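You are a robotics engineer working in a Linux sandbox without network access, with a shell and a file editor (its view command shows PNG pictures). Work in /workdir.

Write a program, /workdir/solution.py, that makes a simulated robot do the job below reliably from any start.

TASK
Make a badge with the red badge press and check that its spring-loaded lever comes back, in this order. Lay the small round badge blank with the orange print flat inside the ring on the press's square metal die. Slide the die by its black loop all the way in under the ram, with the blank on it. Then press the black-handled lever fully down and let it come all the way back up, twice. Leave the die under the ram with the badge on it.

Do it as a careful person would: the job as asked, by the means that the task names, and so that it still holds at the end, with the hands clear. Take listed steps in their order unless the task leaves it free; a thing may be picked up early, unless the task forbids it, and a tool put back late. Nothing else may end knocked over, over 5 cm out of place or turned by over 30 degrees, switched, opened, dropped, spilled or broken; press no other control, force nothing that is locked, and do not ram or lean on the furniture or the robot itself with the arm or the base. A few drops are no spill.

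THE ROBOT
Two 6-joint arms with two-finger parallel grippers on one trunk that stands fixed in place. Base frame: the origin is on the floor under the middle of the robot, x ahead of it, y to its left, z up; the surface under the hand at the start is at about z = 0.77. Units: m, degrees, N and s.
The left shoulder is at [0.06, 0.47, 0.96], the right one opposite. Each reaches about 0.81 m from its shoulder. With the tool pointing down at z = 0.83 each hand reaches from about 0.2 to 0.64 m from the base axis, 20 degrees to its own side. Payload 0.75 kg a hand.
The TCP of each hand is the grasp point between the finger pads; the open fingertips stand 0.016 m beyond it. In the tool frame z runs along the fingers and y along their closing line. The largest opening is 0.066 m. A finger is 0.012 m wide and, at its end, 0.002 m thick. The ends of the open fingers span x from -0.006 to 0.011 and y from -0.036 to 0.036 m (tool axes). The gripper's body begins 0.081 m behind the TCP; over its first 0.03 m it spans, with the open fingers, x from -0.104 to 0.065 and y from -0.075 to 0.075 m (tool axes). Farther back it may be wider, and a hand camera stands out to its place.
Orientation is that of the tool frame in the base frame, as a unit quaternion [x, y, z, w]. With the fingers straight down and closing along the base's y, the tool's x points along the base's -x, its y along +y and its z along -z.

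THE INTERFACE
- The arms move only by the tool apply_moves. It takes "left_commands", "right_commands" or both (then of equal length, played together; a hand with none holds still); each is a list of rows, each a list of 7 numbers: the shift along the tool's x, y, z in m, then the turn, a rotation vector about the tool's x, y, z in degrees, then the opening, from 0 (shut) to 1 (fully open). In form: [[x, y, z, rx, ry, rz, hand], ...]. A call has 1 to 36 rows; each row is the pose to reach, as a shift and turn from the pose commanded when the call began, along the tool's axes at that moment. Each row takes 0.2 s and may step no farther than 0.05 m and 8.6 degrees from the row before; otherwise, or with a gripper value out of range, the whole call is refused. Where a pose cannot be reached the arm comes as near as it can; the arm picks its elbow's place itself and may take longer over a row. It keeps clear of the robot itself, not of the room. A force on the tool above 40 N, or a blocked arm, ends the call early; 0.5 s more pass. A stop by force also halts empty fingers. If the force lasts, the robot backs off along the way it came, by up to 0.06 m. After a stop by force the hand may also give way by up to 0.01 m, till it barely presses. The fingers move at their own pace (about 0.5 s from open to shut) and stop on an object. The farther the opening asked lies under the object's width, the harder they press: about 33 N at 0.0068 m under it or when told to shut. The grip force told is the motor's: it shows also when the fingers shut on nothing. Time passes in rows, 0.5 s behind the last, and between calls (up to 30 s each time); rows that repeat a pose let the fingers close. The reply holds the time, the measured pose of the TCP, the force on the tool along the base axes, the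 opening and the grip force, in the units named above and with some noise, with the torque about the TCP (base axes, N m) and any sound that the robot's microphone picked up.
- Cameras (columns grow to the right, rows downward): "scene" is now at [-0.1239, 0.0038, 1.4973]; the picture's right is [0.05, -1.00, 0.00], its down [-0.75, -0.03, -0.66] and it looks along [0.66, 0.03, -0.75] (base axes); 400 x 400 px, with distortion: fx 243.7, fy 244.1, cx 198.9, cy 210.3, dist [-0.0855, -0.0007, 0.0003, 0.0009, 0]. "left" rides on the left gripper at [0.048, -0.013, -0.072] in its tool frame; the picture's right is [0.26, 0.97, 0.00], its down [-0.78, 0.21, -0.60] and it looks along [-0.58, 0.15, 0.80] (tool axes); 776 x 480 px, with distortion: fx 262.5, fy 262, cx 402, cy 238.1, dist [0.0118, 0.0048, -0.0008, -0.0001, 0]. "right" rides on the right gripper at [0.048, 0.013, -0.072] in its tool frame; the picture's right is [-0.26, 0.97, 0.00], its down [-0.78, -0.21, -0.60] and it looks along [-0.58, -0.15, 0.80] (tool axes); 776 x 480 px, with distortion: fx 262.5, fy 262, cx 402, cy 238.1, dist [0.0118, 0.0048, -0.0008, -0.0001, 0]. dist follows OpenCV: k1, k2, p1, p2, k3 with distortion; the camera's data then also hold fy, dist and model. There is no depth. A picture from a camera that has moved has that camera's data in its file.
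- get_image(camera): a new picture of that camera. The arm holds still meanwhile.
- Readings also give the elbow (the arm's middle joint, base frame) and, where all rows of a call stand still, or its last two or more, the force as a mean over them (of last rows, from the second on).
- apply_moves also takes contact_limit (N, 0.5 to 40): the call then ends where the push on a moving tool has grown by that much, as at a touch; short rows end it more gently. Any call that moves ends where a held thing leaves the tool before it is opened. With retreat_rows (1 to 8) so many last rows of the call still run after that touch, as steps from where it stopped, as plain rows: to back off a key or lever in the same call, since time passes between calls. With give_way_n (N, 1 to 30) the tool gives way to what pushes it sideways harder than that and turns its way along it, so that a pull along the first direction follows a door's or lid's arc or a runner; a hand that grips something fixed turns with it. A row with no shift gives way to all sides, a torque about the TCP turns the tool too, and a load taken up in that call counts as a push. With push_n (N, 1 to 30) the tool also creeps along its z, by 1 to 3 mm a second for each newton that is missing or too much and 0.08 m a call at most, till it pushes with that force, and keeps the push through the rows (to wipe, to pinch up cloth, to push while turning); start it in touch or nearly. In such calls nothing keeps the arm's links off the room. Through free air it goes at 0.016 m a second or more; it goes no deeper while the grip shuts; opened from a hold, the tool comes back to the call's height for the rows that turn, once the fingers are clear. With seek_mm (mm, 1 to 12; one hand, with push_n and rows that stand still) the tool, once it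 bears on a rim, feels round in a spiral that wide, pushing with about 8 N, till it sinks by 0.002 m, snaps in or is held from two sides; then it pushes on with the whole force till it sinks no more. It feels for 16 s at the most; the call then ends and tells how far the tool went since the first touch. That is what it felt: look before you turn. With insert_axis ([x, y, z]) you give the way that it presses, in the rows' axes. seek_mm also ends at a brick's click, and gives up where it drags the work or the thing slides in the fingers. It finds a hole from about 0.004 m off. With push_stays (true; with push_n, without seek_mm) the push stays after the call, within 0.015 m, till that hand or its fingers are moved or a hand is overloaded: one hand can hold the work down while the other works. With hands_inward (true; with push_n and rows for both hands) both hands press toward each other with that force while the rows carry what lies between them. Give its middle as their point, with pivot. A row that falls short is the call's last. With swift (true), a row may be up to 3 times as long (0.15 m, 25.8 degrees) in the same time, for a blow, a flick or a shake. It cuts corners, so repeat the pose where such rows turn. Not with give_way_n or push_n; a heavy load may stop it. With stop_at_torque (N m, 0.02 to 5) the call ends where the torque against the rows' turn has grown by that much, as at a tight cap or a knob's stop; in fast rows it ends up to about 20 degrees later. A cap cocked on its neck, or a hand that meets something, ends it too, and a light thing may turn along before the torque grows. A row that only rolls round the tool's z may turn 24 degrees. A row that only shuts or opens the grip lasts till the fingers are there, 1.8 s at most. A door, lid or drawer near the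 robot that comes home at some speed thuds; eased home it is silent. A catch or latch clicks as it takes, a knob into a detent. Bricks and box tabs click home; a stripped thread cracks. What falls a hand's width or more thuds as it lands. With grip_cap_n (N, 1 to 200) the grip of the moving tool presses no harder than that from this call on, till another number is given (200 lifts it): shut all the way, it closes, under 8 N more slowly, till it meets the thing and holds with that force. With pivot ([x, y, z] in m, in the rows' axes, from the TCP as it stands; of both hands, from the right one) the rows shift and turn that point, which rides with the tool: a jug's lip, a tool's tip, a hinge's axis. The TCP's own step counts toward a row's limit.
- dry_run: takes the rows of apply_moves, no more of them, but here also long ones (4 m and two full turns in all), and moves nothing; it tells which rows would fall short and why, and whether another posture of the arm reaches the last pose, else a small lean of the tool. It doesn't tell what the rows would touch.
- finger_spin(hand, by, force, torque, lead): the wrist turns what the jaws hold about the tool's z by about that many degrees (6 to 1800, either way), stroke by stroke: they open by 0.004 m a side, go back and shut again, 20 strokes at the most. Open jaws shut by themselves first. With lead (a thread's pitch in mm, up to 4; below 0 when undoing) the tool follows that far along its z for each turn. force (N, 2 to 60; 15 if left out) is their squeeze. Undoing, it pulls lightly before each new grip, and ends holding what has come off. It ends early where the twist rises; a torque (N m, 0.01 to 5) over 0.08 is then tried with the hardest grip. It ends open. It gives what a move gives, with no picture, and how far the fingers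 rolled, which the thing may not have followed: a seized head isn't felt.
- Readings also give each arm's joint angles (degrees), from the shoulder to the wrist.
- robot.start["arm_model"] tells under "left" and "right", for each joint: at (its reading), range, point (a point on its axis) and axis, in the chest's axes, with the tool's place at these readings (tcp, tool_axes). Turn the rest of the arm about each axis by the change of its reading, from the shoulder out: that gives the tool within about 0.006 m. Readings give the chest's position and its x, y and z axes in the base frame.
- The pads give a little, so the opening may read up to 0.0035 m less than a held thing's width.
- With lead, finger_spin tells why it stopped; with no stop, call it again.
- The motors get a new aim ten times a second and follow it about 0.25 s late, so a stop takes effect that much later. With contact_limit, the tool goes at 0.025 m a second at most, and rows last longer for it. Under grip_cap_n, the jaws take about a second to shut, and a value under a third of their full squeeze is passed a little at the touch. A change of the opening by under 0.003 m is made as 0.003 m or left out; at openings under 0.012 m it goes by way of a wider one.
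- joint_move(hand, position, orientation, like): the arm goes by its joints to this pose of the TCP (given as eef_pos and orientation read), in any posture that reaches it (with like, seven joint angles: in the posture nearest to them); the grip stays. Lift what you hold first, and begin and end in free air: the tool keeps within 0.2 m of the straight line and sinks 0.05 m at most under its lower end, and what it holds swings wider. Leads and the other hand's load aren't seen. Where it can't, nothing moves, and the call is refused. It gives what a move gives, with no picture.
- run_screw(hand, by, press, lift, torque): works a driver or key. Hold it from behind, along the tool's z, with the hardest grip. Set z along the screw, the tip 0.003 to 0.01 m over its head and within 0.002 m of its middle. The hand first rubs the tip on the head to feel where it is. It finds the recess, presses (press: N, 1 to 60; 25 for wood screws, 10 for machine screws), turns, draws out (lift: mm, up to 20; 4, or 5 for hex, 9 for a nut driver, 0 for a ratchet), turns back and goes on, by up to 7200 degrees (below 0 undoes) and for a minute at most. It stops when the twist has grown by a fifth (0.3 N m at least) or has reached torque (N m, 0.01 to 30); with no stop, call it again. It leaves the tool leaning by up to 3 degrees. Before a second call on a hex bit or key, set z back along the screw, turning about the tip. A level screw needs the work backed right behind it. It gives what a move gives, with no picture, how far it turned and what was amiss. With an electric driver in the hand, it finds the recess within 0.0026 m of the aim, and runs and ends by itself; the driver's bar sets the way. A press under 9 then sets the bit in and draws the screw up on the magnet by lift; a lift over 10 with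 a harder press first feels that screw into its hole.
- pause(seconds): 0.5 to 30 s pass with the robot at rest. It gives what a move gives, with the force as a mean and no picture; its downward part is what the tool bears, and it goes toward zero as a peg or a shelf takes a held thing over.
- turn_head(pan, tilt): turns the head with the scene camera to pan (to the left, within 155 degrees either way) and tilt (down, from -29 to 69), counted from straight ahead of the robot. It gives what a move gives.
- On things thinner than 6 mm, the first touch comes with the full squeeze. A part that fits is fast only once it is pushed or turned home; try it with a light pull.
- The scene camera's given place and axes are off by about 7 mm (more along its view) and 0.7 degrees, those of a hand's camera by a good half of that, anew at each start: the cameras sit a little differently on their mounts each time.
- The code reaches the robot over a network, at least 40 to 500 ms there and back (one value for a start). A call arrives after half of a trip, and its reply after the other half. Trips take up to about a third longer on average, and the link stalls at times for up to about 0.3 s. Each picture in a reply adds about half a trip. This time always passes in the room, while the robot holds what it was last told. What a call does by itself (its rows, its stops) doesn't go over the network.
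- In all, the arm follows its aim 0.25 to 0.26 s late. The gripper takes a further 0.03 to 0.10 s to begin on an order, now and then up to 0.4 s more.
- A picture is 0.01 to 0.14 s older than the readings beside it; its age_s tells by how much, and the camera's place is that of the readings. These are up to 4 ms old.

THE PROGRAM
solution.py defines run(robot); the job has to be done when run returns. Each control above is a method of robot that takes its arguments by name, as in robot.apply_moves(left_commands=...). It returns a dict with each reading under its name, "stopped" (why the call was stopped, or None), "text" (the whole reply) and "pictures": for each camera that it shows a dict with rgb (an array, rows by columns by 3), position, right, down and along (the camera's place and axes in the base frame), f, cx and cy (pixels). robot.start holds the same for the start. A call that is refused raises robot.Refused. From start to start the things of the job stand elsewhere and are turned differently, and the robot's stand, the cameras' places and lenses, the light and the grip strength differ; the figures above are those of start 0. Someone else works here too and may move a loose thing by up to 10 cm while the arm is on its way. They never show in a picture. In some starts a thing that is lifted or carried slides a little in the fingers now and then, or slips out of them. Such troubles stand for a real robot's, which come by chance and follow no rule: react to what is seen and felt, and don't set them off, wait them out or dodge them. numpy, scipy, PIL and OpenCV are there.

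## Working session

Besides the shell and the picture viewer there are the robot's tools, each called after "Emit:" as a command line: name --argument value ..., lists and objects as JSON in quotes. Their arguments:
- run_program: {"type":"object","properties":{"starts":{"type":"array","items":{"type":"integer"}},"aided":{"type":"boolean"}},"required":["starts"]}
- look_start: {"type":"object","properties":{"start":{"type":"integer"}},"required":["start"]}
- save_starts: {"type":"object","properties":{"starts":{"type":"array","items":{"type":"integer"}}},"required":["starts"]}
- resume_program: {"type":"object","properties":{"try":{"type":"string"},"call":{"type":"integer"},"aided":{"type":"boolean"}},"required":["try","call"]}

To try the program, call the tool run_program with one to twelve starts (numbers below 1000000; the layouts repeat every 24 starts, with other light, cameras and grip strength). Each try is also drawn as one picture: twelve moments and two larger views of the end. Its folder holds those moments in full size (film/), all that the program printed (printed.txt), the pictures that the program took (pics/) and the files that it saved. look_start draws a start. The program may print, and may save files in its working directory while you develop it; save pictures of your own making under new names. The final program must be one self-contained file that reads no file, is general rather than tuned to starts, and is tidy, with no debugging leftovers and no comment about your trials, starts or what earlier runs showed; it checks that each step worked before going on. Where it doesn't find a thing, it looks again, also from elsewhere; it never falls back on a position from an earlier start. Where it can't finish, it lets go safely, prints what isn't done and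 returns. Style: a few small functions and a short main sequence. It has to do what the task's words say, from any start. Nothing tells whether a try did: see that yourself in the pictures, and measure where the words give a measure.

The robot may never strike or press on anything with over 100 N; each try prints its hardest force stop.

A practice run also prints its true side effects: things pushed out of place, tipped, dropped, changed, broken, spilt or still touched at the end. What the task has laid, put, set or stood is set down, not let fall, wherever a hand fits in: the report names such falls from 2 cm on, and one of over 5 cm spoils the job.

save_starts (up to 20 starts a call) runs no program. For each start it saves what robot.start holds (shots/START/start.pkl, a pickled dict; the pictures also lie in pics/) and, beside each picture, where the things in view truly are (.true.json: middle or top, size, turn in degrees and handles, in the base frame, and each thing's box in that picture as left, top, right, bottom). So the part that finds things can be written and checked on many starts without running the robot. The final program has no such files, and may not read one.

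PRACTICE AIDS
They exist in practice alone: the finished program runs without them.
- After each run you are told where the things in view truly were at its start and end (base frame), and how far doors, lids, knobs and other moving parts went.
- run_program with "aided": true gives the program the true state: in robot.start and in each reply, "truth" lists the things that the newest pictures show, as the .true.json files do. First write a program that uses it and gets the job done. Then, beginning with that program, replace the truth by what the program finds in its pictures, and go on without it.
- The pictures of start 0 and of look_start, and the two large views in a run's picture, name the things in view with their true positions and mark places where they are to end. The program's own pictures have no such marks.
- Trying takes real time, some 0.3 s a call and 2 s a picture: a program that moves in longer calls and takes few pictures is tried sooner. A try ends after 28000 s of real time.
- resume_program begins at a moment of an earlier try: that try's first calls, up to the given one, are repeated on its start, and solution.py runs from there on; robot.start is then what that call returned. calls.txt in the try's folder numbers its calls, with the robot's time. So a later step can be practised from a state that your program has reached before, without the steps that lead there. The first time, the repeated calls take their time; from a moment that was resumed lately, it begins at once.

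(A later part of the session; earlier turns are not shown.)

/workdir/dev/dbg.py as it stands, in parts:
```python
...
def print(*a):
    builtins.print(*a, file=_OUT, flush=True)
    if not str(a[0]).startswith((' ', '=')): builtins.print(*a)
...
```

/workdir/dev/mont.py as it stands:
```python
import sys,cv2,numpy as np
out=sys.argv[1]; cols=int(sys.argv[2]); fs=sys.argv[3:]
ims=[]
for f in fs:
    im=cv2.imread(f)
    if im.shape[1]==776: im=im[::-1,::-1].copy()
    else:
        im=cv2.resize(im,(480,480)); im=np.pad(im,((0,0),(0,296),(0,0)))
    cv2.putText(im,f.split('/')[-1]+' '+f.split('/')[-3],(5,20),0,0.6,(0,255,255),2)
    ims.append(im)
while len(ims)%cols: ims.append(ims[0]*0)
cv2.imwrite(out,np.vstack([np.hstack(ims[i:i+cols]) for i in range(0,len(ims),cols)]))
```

Emit:
run_program --starts '[2016,2017,2018,2019,2020,2021,2022,2023,2024,2025,2026,2027]'

```text
start 2016: the program ran to its end; ended at 202 s after 94 calls; force stops 0; side effects: none; picture: runs/022_start2016/film.png
truly, at the start (base frame, m): badge blank middle [0.634, 0.186, 0.774], turned -56.0 degrees; badge die top [0.47, 0.0, 0.806], turned -90.0 degrees; badge die middle [0.464, 0.0, 0.798], slid to 0.0 (shut 0.0, open 0.095); badge press lever middle [0.559, 0.0, 0.955], turned to -0.0 degrees (shut 0.0, open 60.0)
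truly, at the end (base frame, m): badge blank middle [0.561, 0.002, 0.811], turned -74.0 degrees; badge die top [0.561, 0.003, 0.806], turned -92.0 degrees; badge die middle [0.555, 0.004, 0.798], slid to 0.0936 (shut 0.0, open 0.095); badge press lever middle [0.556, 0.004, 0.955], turned to -0.0 degrees (shut 0.0, open 60.0); badge press middle [0.522, 0.005, 0.832], turned -92.0 degrees
truly, parts that move: badge die slides from 0 (shut) to 95 (open) mm: 0 at the start, 0 to 95 on the way, 93.6 at the end; badge press lever turns from 0 (shut) to 60 (open) degrees: -0 at the start, -0 to 56 on the way, -0 at the end
Done: the badge is on the die under the ram, and the lever came back up twice.

start 2017: the program ran to its end; ended at 190 s after 88 calls; force stops 0; side effects: none; picture: runs/022_start2017/film.png
truly, at the start (base frame, m): badge blank middle [0.589, 0.192, 0.774], turned -153.0 degrees; badge die top [0.47, 0.05, 0.806], turned -90.0 degrees; badge die middle [0.464, 0.05, 0.798], slid to 0.0 (shut 0.0, open 0.095); badge press lever middle [0.559, 0.05, 0.955], turned to -0.0 degrees (shut 0.0, open 60.0); taper candle middle [0.633, -0.355, 1.103], turned 90.0 degrees; taper candle middle [0.73, -0.34, 1.148], turned 90.0 degrees; taper candle middle [0.744, -0.437, 1.103], turned 90.0 degrees
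truly, at the end (base frame, m): badge blank middle [0.565, 0.05, 0.811], turned -172.0 degrees; badge die top [0.564, 0.051, 0.806], turned -90.0 degrees; badge die middle [0.558, 0.051, 0.798], slid to 0.094 (shut 0.0, open 0.095); badge press lever middle [0.558, 0.051, 0.955], turned to -0.0 degrees (shut 0.0, open 60.0); badge press middle [0.525, 0.051, 0.832], turned -90.0 degrees; taper candle middle [0.633, -0.355, 1.103], turned 90.0 degrees; taper candle middle [0.73, -0.34, 1.148], turned 90.0 degrees; taper candle middle [0.744, -0.437, 1.103], turned 90.0 degrees
truly, parts that move: badge die slides from 0 (shut) to 95 (open) mm: 0 at the start, 0 to 95 on the way, 94 at the end; badge press lever turns from 0 (shut) to 60 (open) degrees: -0 at the start, -0 to 56.1 on the way, -0 at the end
Done: the badge is on the die under the ram, and the lever came back up twice.

start 2018: the program ran to its end; ended at 173 s after 77 calls; force stops 0; side effects: none; picture: runs/022_start2018/film.png
truly, at the start (base frame, m): badge blank middle [0.518, 0.092, 0.774], turned 12.0 degrees; badge die top [0.47, 0.0, 0.806], turned -90.0 degrees; badge die middle [0.464, 0.0, 0.798], slid to 0.0 (shut 0.0, open 0.095); badge press lever middle [0.559, 0.0, 0.955], turned to -0.0 degrees (shut 0.0, open 60.0)
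truly, at the end (base frame, m): badge blank middle [0.564, 0.0, 0.811], turned 3.0 degrees; badge die top [0.564, 0.0, 0.806], turned -90.0 degrees; badge die middle [0.558, 0.0, 0.798], slid to 0.094 (shut 0.0, open 0.095); badge press lever middle [0.559, 0.0, 0.955], turned to -0.0 degrees (shut 0.0, open 60.0); badge press middle [0.525, 0.0, 0.832], turned -90.0 degrees
truly, parts that move: badge die slides from 0 (shut) to 95 (open) mm: 0 at the start, 0 to 95 on the way, 94 at the end; badge press lever turns from 0 (shut) to 60 (open) degrees: -0 at the start, -0 to 56.2 on the way, -0 at the end
Done: the badge is on the die under the ram, and the lever came back up twice.

start 2019: the program ran to its end; ended at 193 s after 90 calls; force stops 0; side effects: none; picture: runs/022_start2019/film.png
truly, at the start (base frame, m): badge blank middle [0.594, 0.197, 0.774], turned -30.0 degrees; badge die top [0.47, 0.0, 0.806], turned -90.0 degrees; badge die middle [0.464, 0.0, 0.798], slid to 0.0 (shut 0.0, open 0.095); badge press lever middle [0.559, 0.0, 0.955], turned to -0.0 degrees (shut 0.0, open 60.0)
truly, at the end (base frame, m): badge blank middle [0.556, 0.008, 0.811], turned -58.0 degrees; badge die top [0.554, 0.007, 0.806], turned -95.0 degrees; badge die middle [0.548, 0.008, 0.798], slid to 0.094 (shut 0.0, open 0.095); badge press lever middle [0.549, 0.008, 0.955], turned to -0.0 degrees (shut 0.0, open 60.0); badge press middle [0.515, 0.01, 0.832], turned -95.0 degrees
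truly, parts that move: badge die slides from 0 (shut) to 95 (open) mm: 0 at the start, 0 to 95 on the way, 94 at the end; badge press lever turns from 0 (shut) to 60 (open) degrees: -0 at the start, -0 to 56 on the way, -0 at the end
Done: the badge is on the die under the ram, and the lever came back up twice.

start 2020: the program ran to its end; ended at 216 s after 91 calls; force stops 0; side effects: none; picture: runs/022_start2020/film.png
truly, at the start (base frame, m): badge blank middle [0.585, 0.172, 0.774], turned 147.0 degrees; badge die top [0.47, 0.05, 0.806], turned -90.0 degrees; badge die middle [0.464, 0.05, 0.798], slid to 0.0 (shut 0.0, open 0.095); badge press lever middle [0.559, 0.05, 0.955], turned to -0.0 degrees (shut 0.0, open 60.0); taper candle middle [0.633, -0.355, 1.103], turned 90.0 degrees; taper candle middle [0.73, -0.34, 1.148], turned 90.0 degrees
truly, at the end (base frame, m): badge blank middle [0.559, 0.054, 0.811], turned 127.0 degrees; badge die top [0.559, 0.054, 0.806], turned -93.0 degrees; badge die middle [0.553, 0.055, 0.798], slid to 0.0939 (shut 0.0, open 0.095); badge press lever middle [0.554, 0.055, 0.955], turned to -0.0 degrees (shut 0.0, open 60.0); badge press middle [0.52, 0.056, 0.832], turned -93.0 degrees; taper candle middle [0.633, -0.355, 1.103], turned 90.0 degrees; taper candle middle [0.73, -0.34, 1.148], turned 90.0 degrees
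truly, parts that move: badge die slides from 0 (shut) to 95 (open) mm: 0 at the start, 0 to 95 on the way, 93.9 at the end; badge press lever turns from 0 (shut) to 60 (open) degrees: -0 at the start, -0 to 56.1 on the way, -0 at the end
Done: the badge is on the die under the ram, and the lever came back up twice.

start 2021: the program ran to its end; ended at 189 s after 81 calls; force stops 0; side effects: none; picture: runs/022_start2021/film.png
truly, at the start (base frame, m): badge blank middle [0.581, 0.231, 0.774], turned 12.0 degrees; badge die top [0.47, 0.05, 0.806], turned -90.0 degrees; badge die middle [0.464, 0.05, 0.798], slid to 0.0 (shut 0.0, open 0.095); badge press lever middle [0.559, 0.05, 0.955], turned to -0.0 degrees (shut 0.0, open 60.0); taper candle middle [0.633, -0.355, 1.103], turned 90.0 degrees; taper candle middle [0.73, -0.34, 1.148], turned 90.0 degrees
truly, at the end (base frame, m): badge blank middle [0.569, 0.045, 0.811], turned -9.0 degrees; badge die top [0.568, 0.047, 0.806], turned -90.0 degrees; badge die middle [0.562, 0.047, 0.798], slid to 0.0942 (shut 0.0, open 0.095); badge press lever middle [0.562, 0.047, 0.955], turned to -0.0 degrees (shut 0.0, open 60.0); badge press middle [0.529, 0.047, 0.832], turned -90.0 degrees; taper candle middle [0.633, -0.355, 1.103], turned 90.0 degrees; taper candle middle [0.73, -0.34, 1.148], turned 90.0 degrees
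truly, parts that move: badge die slides from 0 (shut) to 95 (open) mm: 0 at the start, 0 to 95 on the way, 94.2 at the end; badge press lever turns from 0 (shut) to 60 (open) degrees: -0 at the start, -0 to 56 on the way, -0 at the end
Done: the badge is on the die under the ram, and the lever came back up twice.

start 2022: the program ran to its end; ended at 199 s after 87 calls; force stops 0; side effects: none; picture: runs/022_start2022/film.png
truly, at the start (base frame, m): badge blank middle [0.604, 0.241, 0.774], turned 3.0 degrees; badge die top [0.52, 0.0, 0.806], turned -90.0 degrees; badge die middle [0.514, 0.0, 0.798], slid to 0.0 (shut 0.0, open 0.095); badge press lever middle [0.609, 0.0, 0.955], turned to -0.0 degrees (shut 0.0, open 60.0)
truly, at the end (base frame, m): badge blank middle [0.613, 0.002, 0.811], turned -19.0 degrees; badge die top [0.613, 0.001, 0.806], turned -90.0 degrees; badge die middle [0.607, 0.001, 0.798], slid to 0.0943 (shut 0.0, open 0.095); badge press lever middle [0.608, 0.001, 0.955], turned to -0.0 degrees (shut 0.0, open 60.0); badge press middle [0.574, 0.001, 0.832], turned -90.0 degrees
truly, parts that move: badge die slides from 0 (shut) to 95 (open) mm: 0 at the start, 0 to 95 on the way, 94.3 at the end; badge press lever turns from 0 (shut) to 60 (open) degrees: -0 at the start, -0 to 55.9 on the way, -0 at the end
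Done: the badge is on the die under the ram, and the lever came back up twice.

start 2023: the program ran to its end; ended at 204 s after 91 calls; force stops 1, the hardest at 40 N; side effects: none; picture: runs/022_start2023/film.png
truly, at the start (base frame, m): badge blank middle [0.615, 0.105, 0.774], turned 77.0 degrees; badge die top [0.52, -0.05, 0.806], turned -90.0 degrees; badge die middle [0.514, -0.05, 0.798], slid to 0.0 (shut 0.0, open 0.095); badge press lever middle [0.609, -0.05, 0.955], turned to -0.0 degrees (shut 0.0, open 60.0)
truly, at the end (base frame, m): badge blank middle [0.614, -0.047, 0.811], turned 62.0 degrees; badge die top [0.614, -0.05, 0.806], turned -90.0 degrees; badge die middle [0.608, -0.05, 0.798], slid to 0.0942 (shut 0.0, open 0.095); badge press lever middle [0.609, -0.05, 0.955], turned to -0.0 degrees (shut 0.0, open 60.0); badge press middle [0.575, -0.05, 0.832], turned -90.0 degrees
truly, parts that move: badge die slides from 0 (shut) to 95 (open) mm: 0 at the start, 0 to 95 on the way, 94.2 at the end; badge press lever turns from 0 (shut) to 60 (open) degrees: -0 at the start, -0 to 56.1 on the way, -0 at the end
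Done: the badge is on the die under the ram, and the lever came back up twice.

start 2024: the program ran to its end; ended at 177 s after 82 calls; force stops 0; side effects: none; picture: runs/022_start2024/film.png
truly, at the start (base frame, m): badge blank middle [0.501, 0.136, 0.774], turned -107.0 degrees; badge die top [0.47, 0.0, 0.806], turned -90.0 degrees; badge die middle [0.464, 0.0, 0.798], slid to 0.0 (shut 0.0, open 0.095); badge press lever middle [0.559, 0.0, 0.955], turned to -0.0 degrees (shut 0.0, open 60.0)
truly, at the end (base frame, m): badge blank middle [0.564, 0.002, 0.811], turned -119.0 degrees; badge die top [0.564, 0.0, 0.806], turned -90.0 degrees; badge die middle [0.558, 0.0, 0.798], slid to 0.0939 (shut 0.0, open 0.095); badge press lever middle [0.559, 0.0, 0.955], turned to -0.0 degrees (shut 0.0, open 60.0); badge press middle [0.525, 0.0, 0.832], turned -90.0 degrees
truly, parts that move: badge die slides from 0 (shut) to 95 (open) mm: 0 at the start, 0 to 95 on the way, 93.9 at the end; badge press lever turns from 0 (shut) to 60 (open) degrees: -0 at the start, -0 to 56.1 on the way, -0 at the end
Done: the badge is on the die under the ram, and the lever came back up twice.

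start 2025: the program ran to its end; ended at 183 s after 84 calls; force stops 0; side effects: none; picture: runs/022_start2025/film.png
truly, at the start (base frame, m): badge blank middle [0.537, 0.283, 0.774], turned 167.0 degrees; badge die top [0.47, 0.05, 0.806], turned -90.0 degrees; badge die middle [0.464, 0.05, 0.798], slid to 0.0 (shut 0.0, open 0.095); badge press lever middle [0.559, 0.05, 0.955], turned to -0.0 degrees (shut 0.0, open 60.0); taper candle middle [0.633, -0.355, 1.103], turned 90.0 degrees; taper candle middle [0.73, -0.34, 1.148], turned 90.0 degrees; taper candle middle [0.744, -0.437, 1.103], turned 90.0 degrees
truly, at the end (base frame, m): badge blank middle [0.562, 0.051, 0.811], turned 145.0 degrees; badge die top [0.562, 0.052, 0.806], turned -91.0 degrees; badge die middle [0.557, 0.052, 0.798], slid to 0.0941 (shut 0.0, open 0.095); badge press lever middle [0.557, 0.052, 0.955], turned to -0.0 degrees (shut 0.0, open 60.0); badge press middle [0.523, 0.052, 0.832], turned -91.0 degrees; taper candle middle [0.633, -0.355, 1.103], turned 90.0 degrees; taper candle middle [0.73, -0.34, 1.148], turned 90.0 degrees; taper candle middle [0.744, -0.437, 1.103], turned 90.0 degrees
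truly, parts that move: badge die slides from 0 (shut) to 95 (open) mm: 0 at the start, 0 to 95 on the way, 94.1 at the end; badge press lever turns from 0 (shut) to 60 (open) degrees: -0 at the start, -0 to 56 on the way, -0 at the end
Done: the badge is on the die under the ram, and the lever came back up twice.

start 2026: the program ran to its end; ended at 215 s after 96 calls; force stops 0; side effects: none; picture: runs/022_start2026/film.png
truly, at the start (base frame, m): badge blank middle [0.492, 0.187, 0.774], turned 35.0 degrees; badge die top [0.47, 0.0, 0.806], turned -90.0 degrees; badge die middle [0.464, 0.0, 0.798], slid to 0.0 (shut 0.0, open 0.095); badge press lever middle [0.559, 0.0, 0.955], turned to -0.0 degrees (shut 0.0, open 60.0); taper candle middle [0.633, -0.405, 1.103], turned 90.0 degrees; taper candle middle [0.73, -0.39, 1.148], turned 90.0 degrees; taper candle middle [0.744, -0.487, 1.103], turned 90.0 degrees
truly, at the end (base frame, m): badge blank middle [0.564, 0.001, 0.811], turned 17.0 degrees; badge die top [0.564, 0.0, 0.806], turned -90.0 degrees; badge die middle [0.558, 0.0, 0.798], slid to 0.0944 (shut 0.0, open 0.095); badge press lever middle [0.558, 0.0, 0.955], turned to -0.0 degrees (shut 0.0, open 60.0); badge press middle [0.525, 0.0, 0.832], turned -90.0 degrees; taper candle middle [0.633, -0.405, 1.103], turned 90.0 degrees; taper candle middle [0.73, -0.39, 1.148], turned 90.0 degrees; taper candle middle [0.744, -0.487, 1.103], turned 90.0 degrees
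truly, parts that move: badge die slides from 0 (shut) to 95 (open) mm: 0 at the start, 0 to 95 on the way, 94.4 at the end; badge press lever turns from 0 (shut) to 60 (open) degrees: -0 at the start, -0 to 56 on the way, -0 at the end
lay_blank: the blank is no longer where it was
Done: the badge is on the die under the ram, and the lever came back up twice.

start 2027: the program ran to its end; ended at 191 s after 86 calls; force stops 0; side effects: none; picture: runs/022_start2027/film.png
truly, at the start (base frame, m): badge blank middle [0.657, 0.237, 0.774], turned -123.0 degrees; badge die top [0.52, 0.0, 0.806], turned -90.0 degrees; badge die middle [0.514, 0.0, 0.798], slid to 0.0 (shut 0.0, open 0.095); badge press lever middle [0.609, 0.0, 0.955], turned to -0.0 degrees (shut 0.0, open 60.0)
truly, at the end (base frame, m): badge blank middle [0.61, 0.003, 0.811], turned -150.0 degrees; badge die top [0.61, 0.003, 0.806], turned -92.0 degrees; badge die middle [0.604, 0.003, 0.798], slid to 0.0941 (shut 0.0, open 0.095); badge press lever middle [0.605, 0.003, 0.955], turned to -0.0 degrees (shut 0.0, open 60.0); badge press middle [0.571, 0.004, 0.832], turned -92.0 degrees
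truly, parts that move: badge die slides from 0 (shut) to 95 (open) mm: 0 at the start, 0 to 95 on the way, 94.1 at the end; badge press lever turns from 0 (shut) to 60 (open) degrees: -0 at the start, -0 to 56 on the way, -0 at the end
Done: the badge is on the die under the ram, and the lever came back up twice.
```

```bash
cd /workdir; cmp dev/main.py solution.py && echo same; md5sum solution.py; ls runs | tail -14
```

```text
same
34e1ba33e4911e61747e506ee249e5c2  solution.py
020_start1010
021_start1010
022_start2016
022_start2017
022_start2018
022_start2019
022_start2020
022_start2021
022_start2022
022_start2023
022_start2024
022_start2025
022_start2026
022_start2027
```

View /workdir/runs/022_start2026/film.png

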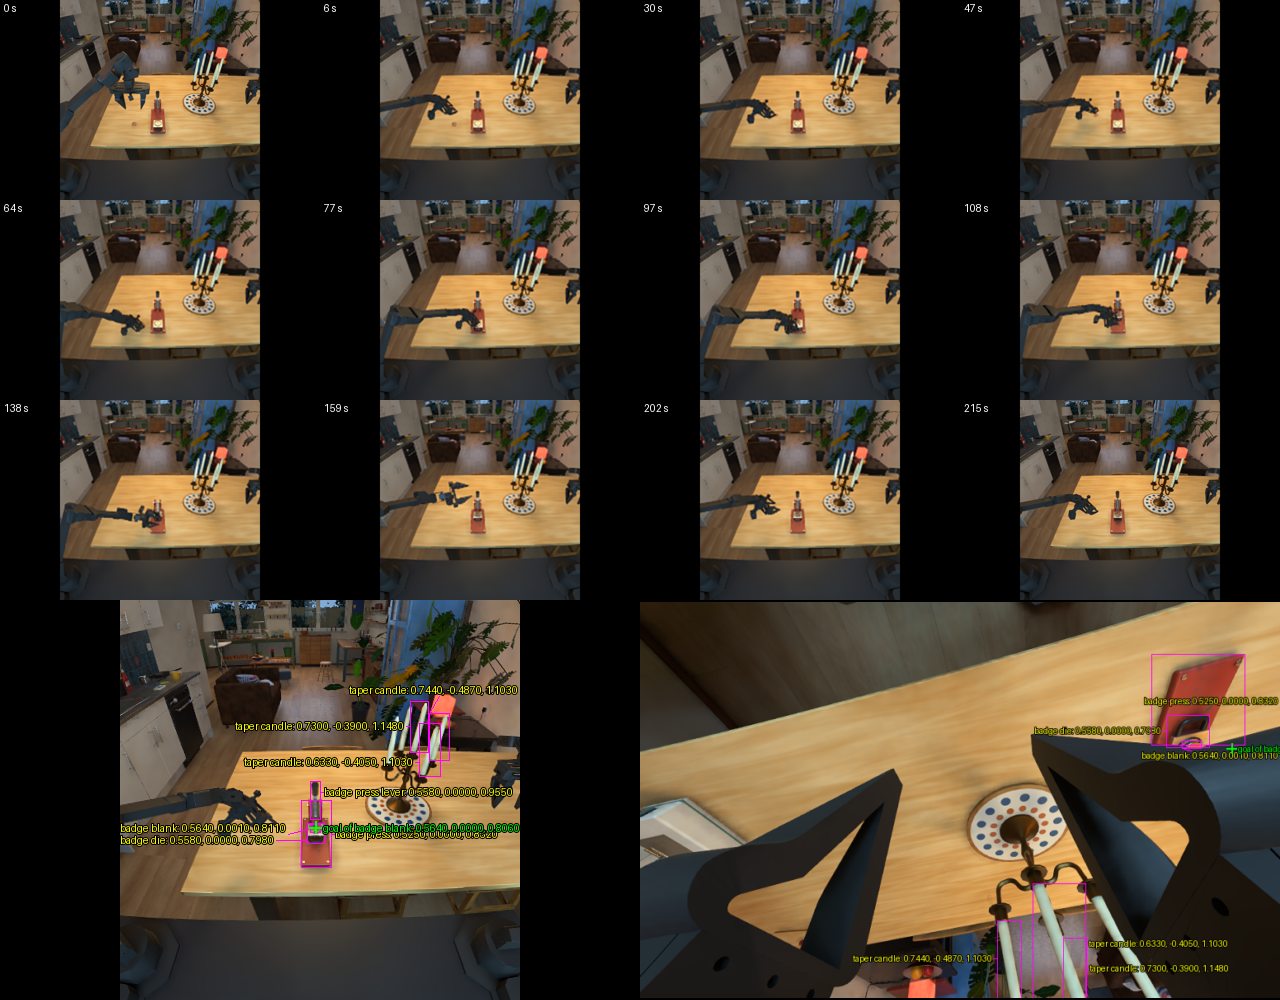

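Emit:
run_program --starts '[2028,2029,2030,2031,2032,2033,2034,2035,2036,2037,2038,2039]'

```text
start 2028: the program ran to its end; ended at 208 s after 94 calls; force stops 0; side effects: none; picture: runs/023_start2028/film.png
truly, at the start (base frame, m): badge blank middle [0.566, 0.191, 0.774], turned -28.0 degrees; badge die top [0.47, 0.0, 0.806], turned -90.0 degrees; badge die middle [0.464, 0.0, 0.798], slid to 0.0 (shut 0.0, open 0.095); badge press lever middle [0.559, 0.0, 0.955], turned to -0.0 degrees (shut 0.0, open 60.0)
truly, at the end (base frame, m): badge blank middle [0.56, 0.006, 0.811], turned -56.0 degrees; badge die top [0.559, 0.006, 0.806], turned -93.0 degrees; badge die middle [0.553, 0.006, 0.798], slid to 0.0937 (shut 0.0, open 0.095); badge press lever middle [0.554, 0.006, 0.955], turned to -0.0 degrees (shut 0.0, open 60.0); badge press middle [0.52, 0.008, 0.832], turned -93.0 degrees
truly, parts that move: badge die slides from 0 (shut) to 95 (open) mm: 0 at the start, 0 to 95 on the way, 93.7 at the end; badge press lever turns from 0 (shut) to 60 (open) degrees: -0 at the start, -0 to 56.1 on the way, -0 at the end
Done: the badge is on the die under the ram, and the lever came back up twice.

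start 2029: the program ran to its end; ended at 221 s after 79 calls; force stops 0; side effects: none; picture: runs/023_start2029/film.png
truly, at the start (base frame, m): badge blank middle [0.544, 0.244, 0.774], turned 122.0 degrees; badge die top [0.47, 0.05, 0.806], turned -90.0 degrees; badge die middle [0.464, 0.05, 0.798], slid to 0.0 (shut 0.0, open 0.095); badge press lever middle [0.559, 0.05, 0.955], turned to -0.0 degrees (shut 0.0, open 60.0); taper candle middle [0.633, -0.355, 1.103], turned 90.0 degrees; taper candle middle [0.73, -0.34, 1.148], turned 90.0 degrees
truly, at the end (base frame, m): badge blank middle [0.563, 0.052, 0.811], turned 100.0 degrees; badge die top [0.564, 0.05, 0.806], turned -90.0 degrees; badge die middle [0.558, 0.05, 0.798], slid to 0.0942 (shut 0.0, open 0.095); badge press lever middle [0.559, 0.05, 0.955], turned to -0.0 degrees (shut 0.0, open 60.0); badge press middle [0.525, 0.05, 0.832], turned -90.0 degrees; taper candle middle [0.633, -0.355, 1.103], turned 90.0 degrees; taper candle middle [0.73, -0.34, 1.148], turned 90.0 degrees
truly, parts that move: badge die slides from 0 (shut) to 95 (open) mm: 0 at the start, 0 to 95 on the way, 94.2 at the end; badge press lever turns from 0 (shut) to 60 (open) degrees: -0 at the start, -0 to 56.1 on the way, -0 at the end
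Done: the badge is on the die under the ram, and the lever came back up twice.

start 2030: the program ran to its end; ended at 187 s after 82 calls; force stops 0; side effects: none; picture: runs/023_start2030/film.png
truly, at the start (base frame, m): badge blank middle [0.541, 0.24, 0.774], turned -112.0 degrees; badge die top [0.47, 0.0, 0.806], turned -90.0 degrees; badge die middle [0.464, 0.0, 0.798], slid to 0.0 (shut 0.0, open 0.095); badge press lever middle [0.559, 0.0, 0.955], turned to -0.0 degrees (shut 0.0, open 60.0); taper candle middle [0.633, -0.405, 1.103], turned 90.0 degrees; taper candle middle [0.73, -0.39, 1.148], turned 90.0 degrees; taper candle middle [0.744, -0.487, 1.103], turned 90.0 degrees
truly, at the end (base frame, m): badge blank middle [0.561, 0.004, 0.811], turned -138.0 degrees; badge die top [0.563, 0.002, 0.806], turned -91.0 degrees; badge die middle [0.557, 0.002, 0.798], slid to 0.0942 (shut 0.0, open 0.095); badge press lever middle [0.557, 0.002, 0.955], turned to -0.0 degrees (shut 0.0, open 60.0); badge press middle [0.523, 0.003, 0.832], turned -91.0 degrees; taper candle middle [0.633, -0.405, 1.103], turned 90.0 degrees; taper candle middle [0.73, -0.39, 1.148], turned 90.0 degrees; taper candle middle [0.744, -0.487, 1.103], turned 90.0 degrees
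truly, parts that move: badge die slides from 0 (shut) to 95 (open) mm: 0 at the start, 0 to 95 on the way, 94.2 at the end; badge press lever turns from 0 (shut) to 60 (open) degrees: -0 at the start, -0 to 56 on the way, -0 at the end
Done: the badge is on the die under the ram, and the lever came back up twice.

start 2031: the program ran to its end; ended at 181 s after 78 calls; force stops 1, the hardest at 40 N; side effects: none; picture: runs/023_start2031/film.png
truly, at the start (base frame, m): badge blank middle [0.539, 0.269, 0.774], turned -34.0 degrees; badge die top [0.47, 0.0, 0.806], turned -90.0 degrees; badge die middle [0.464, 0.0, 0.798], slid to 0.0 (shut 0.0, open 0.095); badge press lever middle [0.559, 0.0, 0.955], turned to -0.0 degrees (shut 0.0, open 60.0); taper candle middle [0.633, -0.405, 1.103], turned 90.0 degrees; taper candle middle [0.73, -0.39, 1.148], turned 90.0 degrees; taper candle middle [0.744, -0.487, 1.103], turned 90.0 degrees
truly, at the end (base frame, m): badge blank middle [0.565, 0.0, 0.811], turned -56.0 degrees; badge die top [0.564, 0.0, 0.806], turned -90.0 degrees; badge die middle [0.558, 0.0, 0.798], slid to 0.0935 (shut 0.0, open 0.095); badge press lever middle [0.559, 0.0, 0.955], turned to -0.0 degrees (shut 0.0, open 60.0); badge press middle [0.525, 0.0, 0.832], turned -90.0 degrees; taper candle middle [0.633, -0.405, 1.103], turned 90.0 degrees; taper candle middle [0.73, -0.39, 1.148], turned 90.0 degrees; taper candle middle [0.744, -0.487, 1.103], turned 90.0 degrees
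truly, parts that move: badge die slides from 0 (shut) to 95 (open) mm: 0 at the start, 0 to 95 on the way, 93.5 at the end; badge press lever turns from 0 (shut) to 60 (open) degrees: -0 at the start, -0 to 56.2 on the way, -0 at the end
Done: the badge is on the die under the ram, and the lever came back up twice.

start 2032: the program ran to its end; ended at 210 s after 97 calls; force stops 0; side effects: none; picture: runs/023_start2032/film.png
truly, at the start (base frame, m): badge blank middle [0.578, 0.092, 0.774], turned 72.0 degrees; badge die top [0.47, 0.0, 0.806], turned -90.0 degrees; badge die middle [0.464, 0.0, 0.798], slid to 0.0 (shut 0.0, open 0.095); badge press lever middle [0.559, 0.0, 0.955], turned to -0.0 degrees (shut 0.0, open 60.0)
truly, at the end (base frame, m): badge blank middle [0.558, 0.006, 0.811], turned 60.0 degrees; badge die top [0.558, 0.006, 0.806], turned -94.0 degrees; badge die middle [0.552, 0.006, 0.798], slid to 0.0942 (shut 0.0, open 0.095); badge press lever middle [0.553, 0.006, 0.955], turned to -0.0 degrees (shut 0.0, open 60.0); badge press middle [0.519, 0.008, 0.832], turned -94.0 degrees
truly, parts that move: badge die slides from 0 (shut) to 95 (open) mm: 0 at the start, 0 to 95 on the way, 94.2 at the end; badge press lever turns from 0 (shut) to 60 (open) degrees: -0 at the start, -0 to 56.1 on the way, -0 at the end
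Done: the badge is on the die under the ram, and the lever came back up twice.

start 2033: the program ran to its end; ended at 210 s after 87 calls; force stops 0; side effects: none; picture: runs/023_start2033/film.png
truly, at the start (base frame, m): badge blank middle [0.527, 0.265, 0.774], turned -77.0 degrees; badge die top [0.47, 0.0, 0.806], turned -90.0 degrees; badge die middle [0.464, 0.0, 0.798], slid to 0.0 (shut 0.0, open 0.095); badge press lever middle [0.559, 0.0, 0.955], turned to -0.0 degrees (shut 0.0, open 60.0)
truly, at the end (base frame, m): badge blank middle [0.561, 0.004, 0.811], turned -106.0 degrees; badge die top [0.561, 0.004, 0.806], turned -94.0 degrees; badge die middle [0.555, 0.004, 0.798], slid to 0.094 (shut 0.0, open 0.095); badge press lever middle [0.555, 0.004, 0.955], turned to -0.0 degrees (shut 0.0, open 60.0); badge press middle [0.522, 0.007, 0.832], turned -94.0 degrees
truly, parts that move: badge die slides from 0 (shut) to 95 (open) mm: 0 at the start, 0 to 95 on the way, 94 at the end; badge press lever turns from 0 (shut) to 60 (open) degrees: -0 at the start, -0 to 56 on the way, -0 at the end
Done: the badge is on the die under the ram, and the lever came back up twice.

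start 2034: the program ran to its end; ended at 182 s after 84 calls; force stops 0; side effects: none; picture: runs/023_start2034/film.png
truly, at the start (base frame, m): badge blank middle [0.548, 0.227, 0.774], turned -175.0 degrees; badge die top [0.47, 0.0, 0.806], turned -90.0 degrees; badge die middle [0.464, 0.0, 0.798], slid to 0.0 (shut 0.0, open 0.095); badge press lever middle [0.559, 0.0, 0.955], turned to -0.0 degrees (shut 0.0, open 60.0)
truly, at the end (base frame, m): badge blank middle [0.558, 0.006, 0.811], turned 159.0 degrees; badge die top [0.558, 0.005, 0.806], turned -93.0 degrees; badge die middle [0.552, 0.006, 0.798], slid to 0.0939 (shut 0.0, open 0.095); badge press lever middle [0.553, 0.006, 0.955], turned to -0.0 degrees (shut 0.0, open 60.0); badge press middle [0.519, 0.008, 0.832], turned -93.0 degrees
truly, parts that move: badge die slides from 0 (shut) to 95 (open) mm: 0 at the start, 0 to 95 on the way, 93.9 at the end; badge press lever turns from 0 (shut) to 60 (open) degrees: -0 at the start, -0 to 56.1 on the way, -0 at the end
Done: the badge is on the die under the ram, and the lever came back up twice.

start 2035: the program ran to its end; ended at 198 s after 80 calls; force stops 0; side effects: none; picture: runs/023_start2035/film.png
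truly, at the start (base frame, m): badge blank middle [0.66, 0.167, 0.774], turned 114.0 degrees; badge die top [0.52, 0.0, 0.806], turned -90.0 degrees; badge die middle [0.514, 0.0, 0.798], slid to 0.0 (shut 0.0, open 0.095); badge press lever middle [0.609, 0.0, 0.955], turned to -0.0 degrees (shut 0.0, open 60.0)
truly, at the end (base frame, m): badge blank middle [0.614, 0.001, 0.811], turned 93.0 degrees; badge die top [0.614, 0.001, 0.806], turned -91.0 degrees; badge die middle [0.608, 0.001, 0.798], slid to 0.0944 (shut 0.0, open 0.095); badge press lever middle [0.608, 0.001, 0.955], turned to -0.0 degrees (shut 0.0, open 60.0); badge press middle [0.574, 0.002, 0.832], turned -91.0 degrees
truly, parts that move: badge die slides from 0 (shut) to 95 (open) mm: 0 at the start, 0 to 95 on the way, 94.4 at the end; badge press lever turns from 0 (shut) to 60 (open) degrees: -0 at the start, -0 to 56.1 on the way, -0 at the end
Done: the badge is on the die under the ram, and the lever came back up twice.

start 2036: the program ran to its end; ended at 183 s after 81 calls; force stops 0; side effects: none; picture: runs/023_start2036/film.png
truly, at the start (base frame, m): badge blank middle [0.613, 0.238, 0.774], turned 55.0 degrees; badge die top [0.47, 0.05, 0.806], turned -90.0 degrees; badge die middle [0.464, 0.05, 0.798], slid to 0.0 (shut 0.0, open 0.095); badge press lever middle [0.559, 0.05, 0.955], turned to -0.0 degrees (shut 0.0, open 60.0); taper candle middle [0.633, -0.355, 1.103], turned 90.0 degrees
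truly, at the end (base frame, m): badge blank middle [0.563, 0.051, 0.811], turned 29.0 degrees; badge die top [0.563, 0.051, 0.806], turned -92.0 degrees; badge die middle [0.557, 0.051, 0.798], slid to 0.094 (shut 0.0, open 0.095); badge press lever middle [0.558, 0.051, 0.955], turned to -0.0 degrees (shut 0.0, open 60.0); badge press middle [0.524, 0.052, 0.832], turned -92.0 degrees; taper candle middle [0.633, -0.355, 1.103], turned 90.0 degrees
truly, parts that move: badge die slides from 0 (shut) to 95 (open) mm: 0 at the start, 0 to 95 on the way, 94 at the end; badge press lever turns from 0 (shut) to 60 (open) degrees: -0 at the start, -0 to 56 on the way, -0 at the end
Done: the badge is on the die under the ram, and the lever came back up twice.

start 2037: the program ran to its end; ended at 198 s after 84 calls; force stops 0; side effects: none; picture: runs/023_start2037/film.png
truly, at the start (base frame, m): badge blank middle [0.553, 0.185, 0.774], turned 176.0 degrees; badge die top [0.47, 0.0, 0.806], turned -90.0 degrees; badge die middle [0.464, 0.0, 0.798], slid to 0.0 (shut 0.0, open 0.095); badge press lever middle [0.559, 0.0, 0.955], turned to -0.0 degrees (shut 0.0, open 60.0); taper candle middle [0.633, -0.405, 1.103], turned 90.0 degrees; taper candle middle [0.73, -0.39, 1.148], turned 90.0 degrees; taper candle middle [0.744, -0.487, 1.103], turned 90.0 degrees
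truly, at the end (base frame, m): badge blank middle [0.563, 0.001, 0.811], turned 155.0 degrees; badge die top [0.564, 0.001, 0.806], turned -91.0 degrees; badge die middle [0.559, 0.001, 0.798], slid to 0.094 (shut 0.0, open 0.095); badge press lever middle [0.559, 0.001, 0.955], turned to -0.0 degrees (shut 0.0, open 60.0); badge press middle [0.525, 0.002, 0.832], turned -91.0 degrees; taper candle middle [0.633, -0.405, 1.103], turned 90.0 degrees; taper candle middle [0.73, -0.39, 1.148], turned 90.0 degrees; taper candle middle [0.744, -0.487, 1.103], turned 90.0 degrees
truly, parts that move: badge die slides from 0 (shut) to 95 (open) mm: 0 at the start, 0 to 95 on the way, 94 at the end; badge press lever turns from 0 (shut) to 60 (open) degrees: -0 at the start, -0 to 56.1 on the way, -0 at the end
Done: the badge is on the die under the ram, and the lever came back up twice.

start 2038: the program ran to its end; ended at 199 s after 95 calls; force stops 0; side effects: none; picture: runs/023_start2038/film.png
truly, at the start (base frame, m): badge blank middle [0.666, 0.209, 0.774], turned -75.0 degrees; badge die top [0.52, 0.0, 0.806], turned -90.0 degrees; badge die middle [0.514, 0.0, 0.798], slid to 0.0 (shut 0.0, open 0.095); badge press lever middle [0.609, 0.0, 0.955], turned to -0.0 degrees (shut 0.0, open 60.0)
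truly, at the end (base frame, m): badge blank middle [0.609, 0.003, 0.811], turned -102.0 degrees; badge die top [0.609, 0.004, 0.806], turned -93.0 degrees; badge die middle [0.604, 0.005, 0.798], slid to 0.0939 (shut 0.0, open 0.095); badge press lever middle [0.604, 0.005, 0.955], turned to -0.0 degrees (shut 0.0, open 60.0); badge press middle [0.571, 0.006, 0.832], turned -93.0 degrees
truly, parts that move: badge die slides from 0 (shut) to 95 (open) mm: 0 at the start, 0 to 95 on the way, 93.9 at the end; badge press lever turns from 0 (shut) to 60 (open) degrees: -0 at the start, -0 to 56.1 on the way, -0 at the end
Done: the badge is on the die under the ram, and the lever came back up twice.

start 2039: the program ran to its end; ended at 247 s after 104 calls; force stops 0; side effects: none; picture: runs/023_start2039/film.png
truly, at the start (base frame, m): badge blank middle [0.537, 0.242, 0.774], turned 1.0 degrees; badge die top [0.47, 0.05, 0.806], turned -90.0 degrees; badge die middle [0.464, 0.05, 0.798], slid to 0.0 (shut 0.0, open 0.095); badge press lever middle [0.559, 0.05, 0.955], turned to -0.0 degrees (shut 0.0, open 60.0); taper candle middle [0.633, -0.355, 1.103], turned 90.0 degrees; taper candle middle [0.73, -0.34, 1.148], turned 90.0 degrees
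truly, at the end (base frame, m): badge blank middle [0.565, 0.051, 0.811], turned -18.0 degrees; badge die top [0.565, 0.05, 0.806], turned -91.0 degrees; badge die middle [0.559, 0.05, 0.798], slid to 0.0943 (shut 0.0, open 0.095); badge press lever middle [0.559, 0.05, 0.955], turned to -0.0 degrees (shut 0.0, open 60.0); badge press middle [0.526, 0.051, 0.832], turned -91.0 degrees; taper candle middle [0.633, -0.355, 1.103], turned 90.0 degrees; taper candle middle [0.73, -0.34, 1.148], turned 90.0 degrees
truly, parts that move: badge die slides from 0 (shut) to 95 (open) mm: 0 at the start, 0 to 95 on the way, 94.3 at the end; badge press lever turns from 0 (shut) to 60 (open) degrees: -0 at the start, -0 to 56 on the way, -0 at the end
lay_blank: the arm was stopped (stopped in row 11 (left hand): the held thing left the tool; the commanded pose is now the measured one)
Done: the badge is on the die under the ram, and the lever came back up twice.
```

```bash
cd /workdir; python - <<'EOF'
import glob,re,cv2,numpy as np
print('per-stroke true lever maxima and angle after release (aided runs):')
for f in sorted(glob.glob('runs/018*/debug.txt')):
    parts=open(f).read().split('== work_lever')[1:]
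    L=[[float(x) for x in re.findall(r'lever (-?[\d.]+) blank',p)] for p in parts]
    print(f[5:-10],[(max(l),l[-1]) for l in L])
ims=[]
for d in sorted(glob.glob('runs/02[23]_start*')):
    im=cv2.imread(sorted(glob.glob(d+'/pics/*left.png'))[-1])[0:300,200:640].copy()
    cv2.putText(im,d[-4:],(5,290),0,0.9,(0,255,255),2); ims.append(cv2.resize(im,None,fx=0.6,fy=0.6,interpolation=cv2.INTER_AREA))
cv2.imwrite('dev/m.png',np.vstack([np.hstack(ims[i:i+6]) for i in range(0,24,6)]))
EOF
for r in 022_start2023 023_start2031; do echo $r; grep -n -i 'stop\|force' runs/$r/calls.txt; ls runs/$r/film | tr '\n' ' '; echo; awk '{printf "%s:%s:%s ", $1,$2,substr($4,1,3)}' runs/$r/calls.txt; echo; done
ls runs/023_start2039/pics | grep png | tr '\n' ' '; echo; ls runs/022_start2026/pics | grep png | tr '\n' ' '; cmp solution.py dev/main.py && echo same
```

```text
per-stroke true lever maxima and angle after release (aided runs):
018_start1001 [(56.1, -0.0), (56.2, -0.0)]
018_start1002 [(56.2, -0.0), (56.0, -0.0)]
018_start1003 [(55.9, -0.0), (56.0, -0.0)]
018_start1004 [(56.0, -0.0), (56.0, -0.0)]
018_start1005 [(56.0, -0.0), (56.0, -0.0)]
018_start1006 [(56.1, -0.0), (56.1, -0.0)]
018_start1007 [(56.1, -0.0), (56.1, -0.0)]
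018_start1008 [(56.1, -0.0), (56.1, -0.0)]
018_start1009 [(56.1, -0.0), (56.1, -0.0)]
018_start1010 [(56.2, -0.0), (56.1, -0.0)]
018_start1011 [(56.0, -0.0), (56.0, -0.0)]
018_start1012 [(56.0, -0.0), (56.0, -0.0)]
022_start2023
00_0s.png 01_12s.png 02_26s.png 03_43s.png 04_58s.png 05_70s.png 06_94s.png 07_107s.png 08_130s.png 09_156s.png 10_181s.png 11_204s.png 
1:0.1:get 2:2.6:joi 3:3.6:app 4:4.4:app 5:4.5:get 6:6.0:app 7:7.0:app 8:7.1:get 9:12.3:app 10:12.4:get 11:19.8:app 12:19.9:get 13:21.8:app 14:23.6:app 15:23.7:get 16:25.5:app 17:26.4:app 18:27.1:app 19:28.6:app 20:30.9:app 21:32.2:app 22:36.2:app 23:38.0:app 24:43.0:app 25:43.1:get 26:44.8:app 27:45.7:app 28:46.5:app 29:47.5:app 30:48.3:app 31:49.1:app 32:49.2:get 33:50.9:app 34:51.0:get 35:53.4:app 36:55.0:app 37:56.2:app 38:56.3:get 39:58.5:app 40:61.7:app 41:61.8:get 42:64.0:app 43:64.1:get 44:65.4:app 45:66.2:app 46:67.4:app 47:70.0:app 48:71.5:app 49:71.5:get 50:75.8:app 51:77.0:app 52:80.7:app 53:83.5:app 54:83.6:get 55:86.0:app 56:93.8:app 57:98.8:app 58:98.9:get 59:106.8:app 60:114.6:app 61:115.6:app 62:116.4:app 63:117.4:app 64:118.5:app 65:119.6:app 66:120.6:app 67:121.7:app 68:129.5:app 69:132.2:app 70:133.2:app 71:140.0:app 72:140.1:get 73:147.9:app 74:155.7:app 75:156.9:app 76:157.7:app 77:158.7:app 78:159.9:app 79:161.1:app 80:162.1:app 81:170.0:app 82:172.6:app 83:173.6:app 84:180.6:app 85:180.7:get 86:188.9:app 87:191.1:app 88:191.2:get 89:198.1:app 90:198.2:get 91:204.4:app 
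023_start2031
00_0s.png 01_6s.png 02_24s.png 03_35s.png 04_49s.png 05_60s.png 06_78s.png 07_93s.png 08_107s.png 09_127s.png 10_168s.png 11_181s.png 
1:0.1:get 2:2.8:joi 3:3.9:app 4:4.8:app 5:4.9:get 6:6.4:app 7:8.1:app 8:8.2:get 9:12.7:app 10:12.8:get 11:18.4:app 12:18.6:get 13:20.4:app 14:23.9:app 15:24.0:get 16:25.6:app 17:27.5:app 18:30.2:app 19:31.8:app 20:35.5:app 21:38.4:app 22:42.8:app 23:43.0:get 24:44.6:app 25:45.6:app 26:45.8:get 27:47.4:app 28:47.6:get 29:49.2:app 30:50.9:app 31:52.2:app 32:52.4:get 33:54.8:app 34:58.0:app 35:58.1:get 36:60.2:app 37:60.3:get 38:61.6:app 39:62.9:app 40:65.4:app 41:66.9:app 42:67.0:get 43:70.8:app 44:72.1:app 45:75.2:app 46:78.2:app 47:78.4:get 48:80.0:app 49:87.9:app 50:92.8:app 51:92.9:get 52:99.3:app 53:107.0:app 54:107.9:app 55:108.9:app 56:110.0:app 57:111.1:app 58:119.0:app 59:120.5:app 60:121.6:app 61:127.1:app 62:127.2:get 63:133.0:app 64:140.8:app 65:141.8:app 66:142.8:app 67:144.1:app 68:152.0:app 69:152.9:app 70:153.9:app 71:159.4:app 72:159.6:get 73:167.8:app 74:169.5:app 75:169.7:get 76:175.5:app 77:175.6:get 78:181.2:app 
000_left.png 000_right.png 000_scene.png 001_scene.png 006_left.png 009_left.png 012_left.png 015_left.png 020_left.png 032_left.png 035_left.png 039_left.png 046_left.png 058_left.png 063_left.png 065_left.png 070_left.png 074_left.png 077_left.png 083_left.png 089_left.png 094_left.png 109_left.png 124_left.png 128_left.png 130_left.png 
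000_left.png 000_right.png 000_scene.png 001_scene.png 005_left.png 009_left.png 012_left.png 016_left.png 021_left.png 024_left.png 027_left.png 030_left.png 034_left.png 044_left.png 052_left.png 054_left.png 059_left.png 063_left.png 065_left.png 071_left.png 078_left.png 083_left.png 099_left.png 113_left.png 117_left.png 119_left.png same
```

View /workdir/dev/m.png

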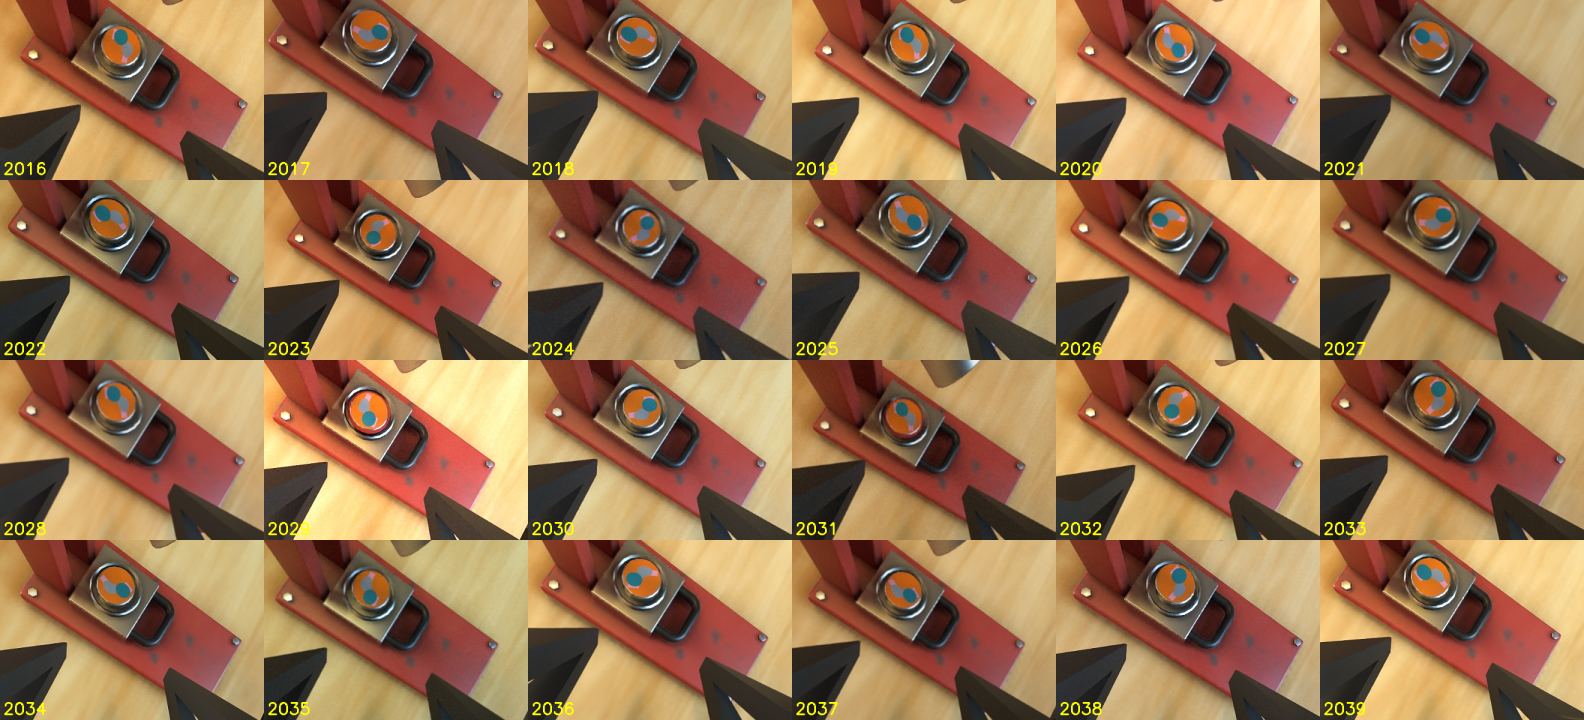

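```bash
cd /workdir; a=runs/022_start2026/pics; b=runs/023_start2039/pics; python dev/mont.py dev/m.png 2 $a/012_left.png $a/016_left.png $a/021_left.png $b/020_left.png $b/035_left.png $b/039_left.png
```

```text
(no output)
```

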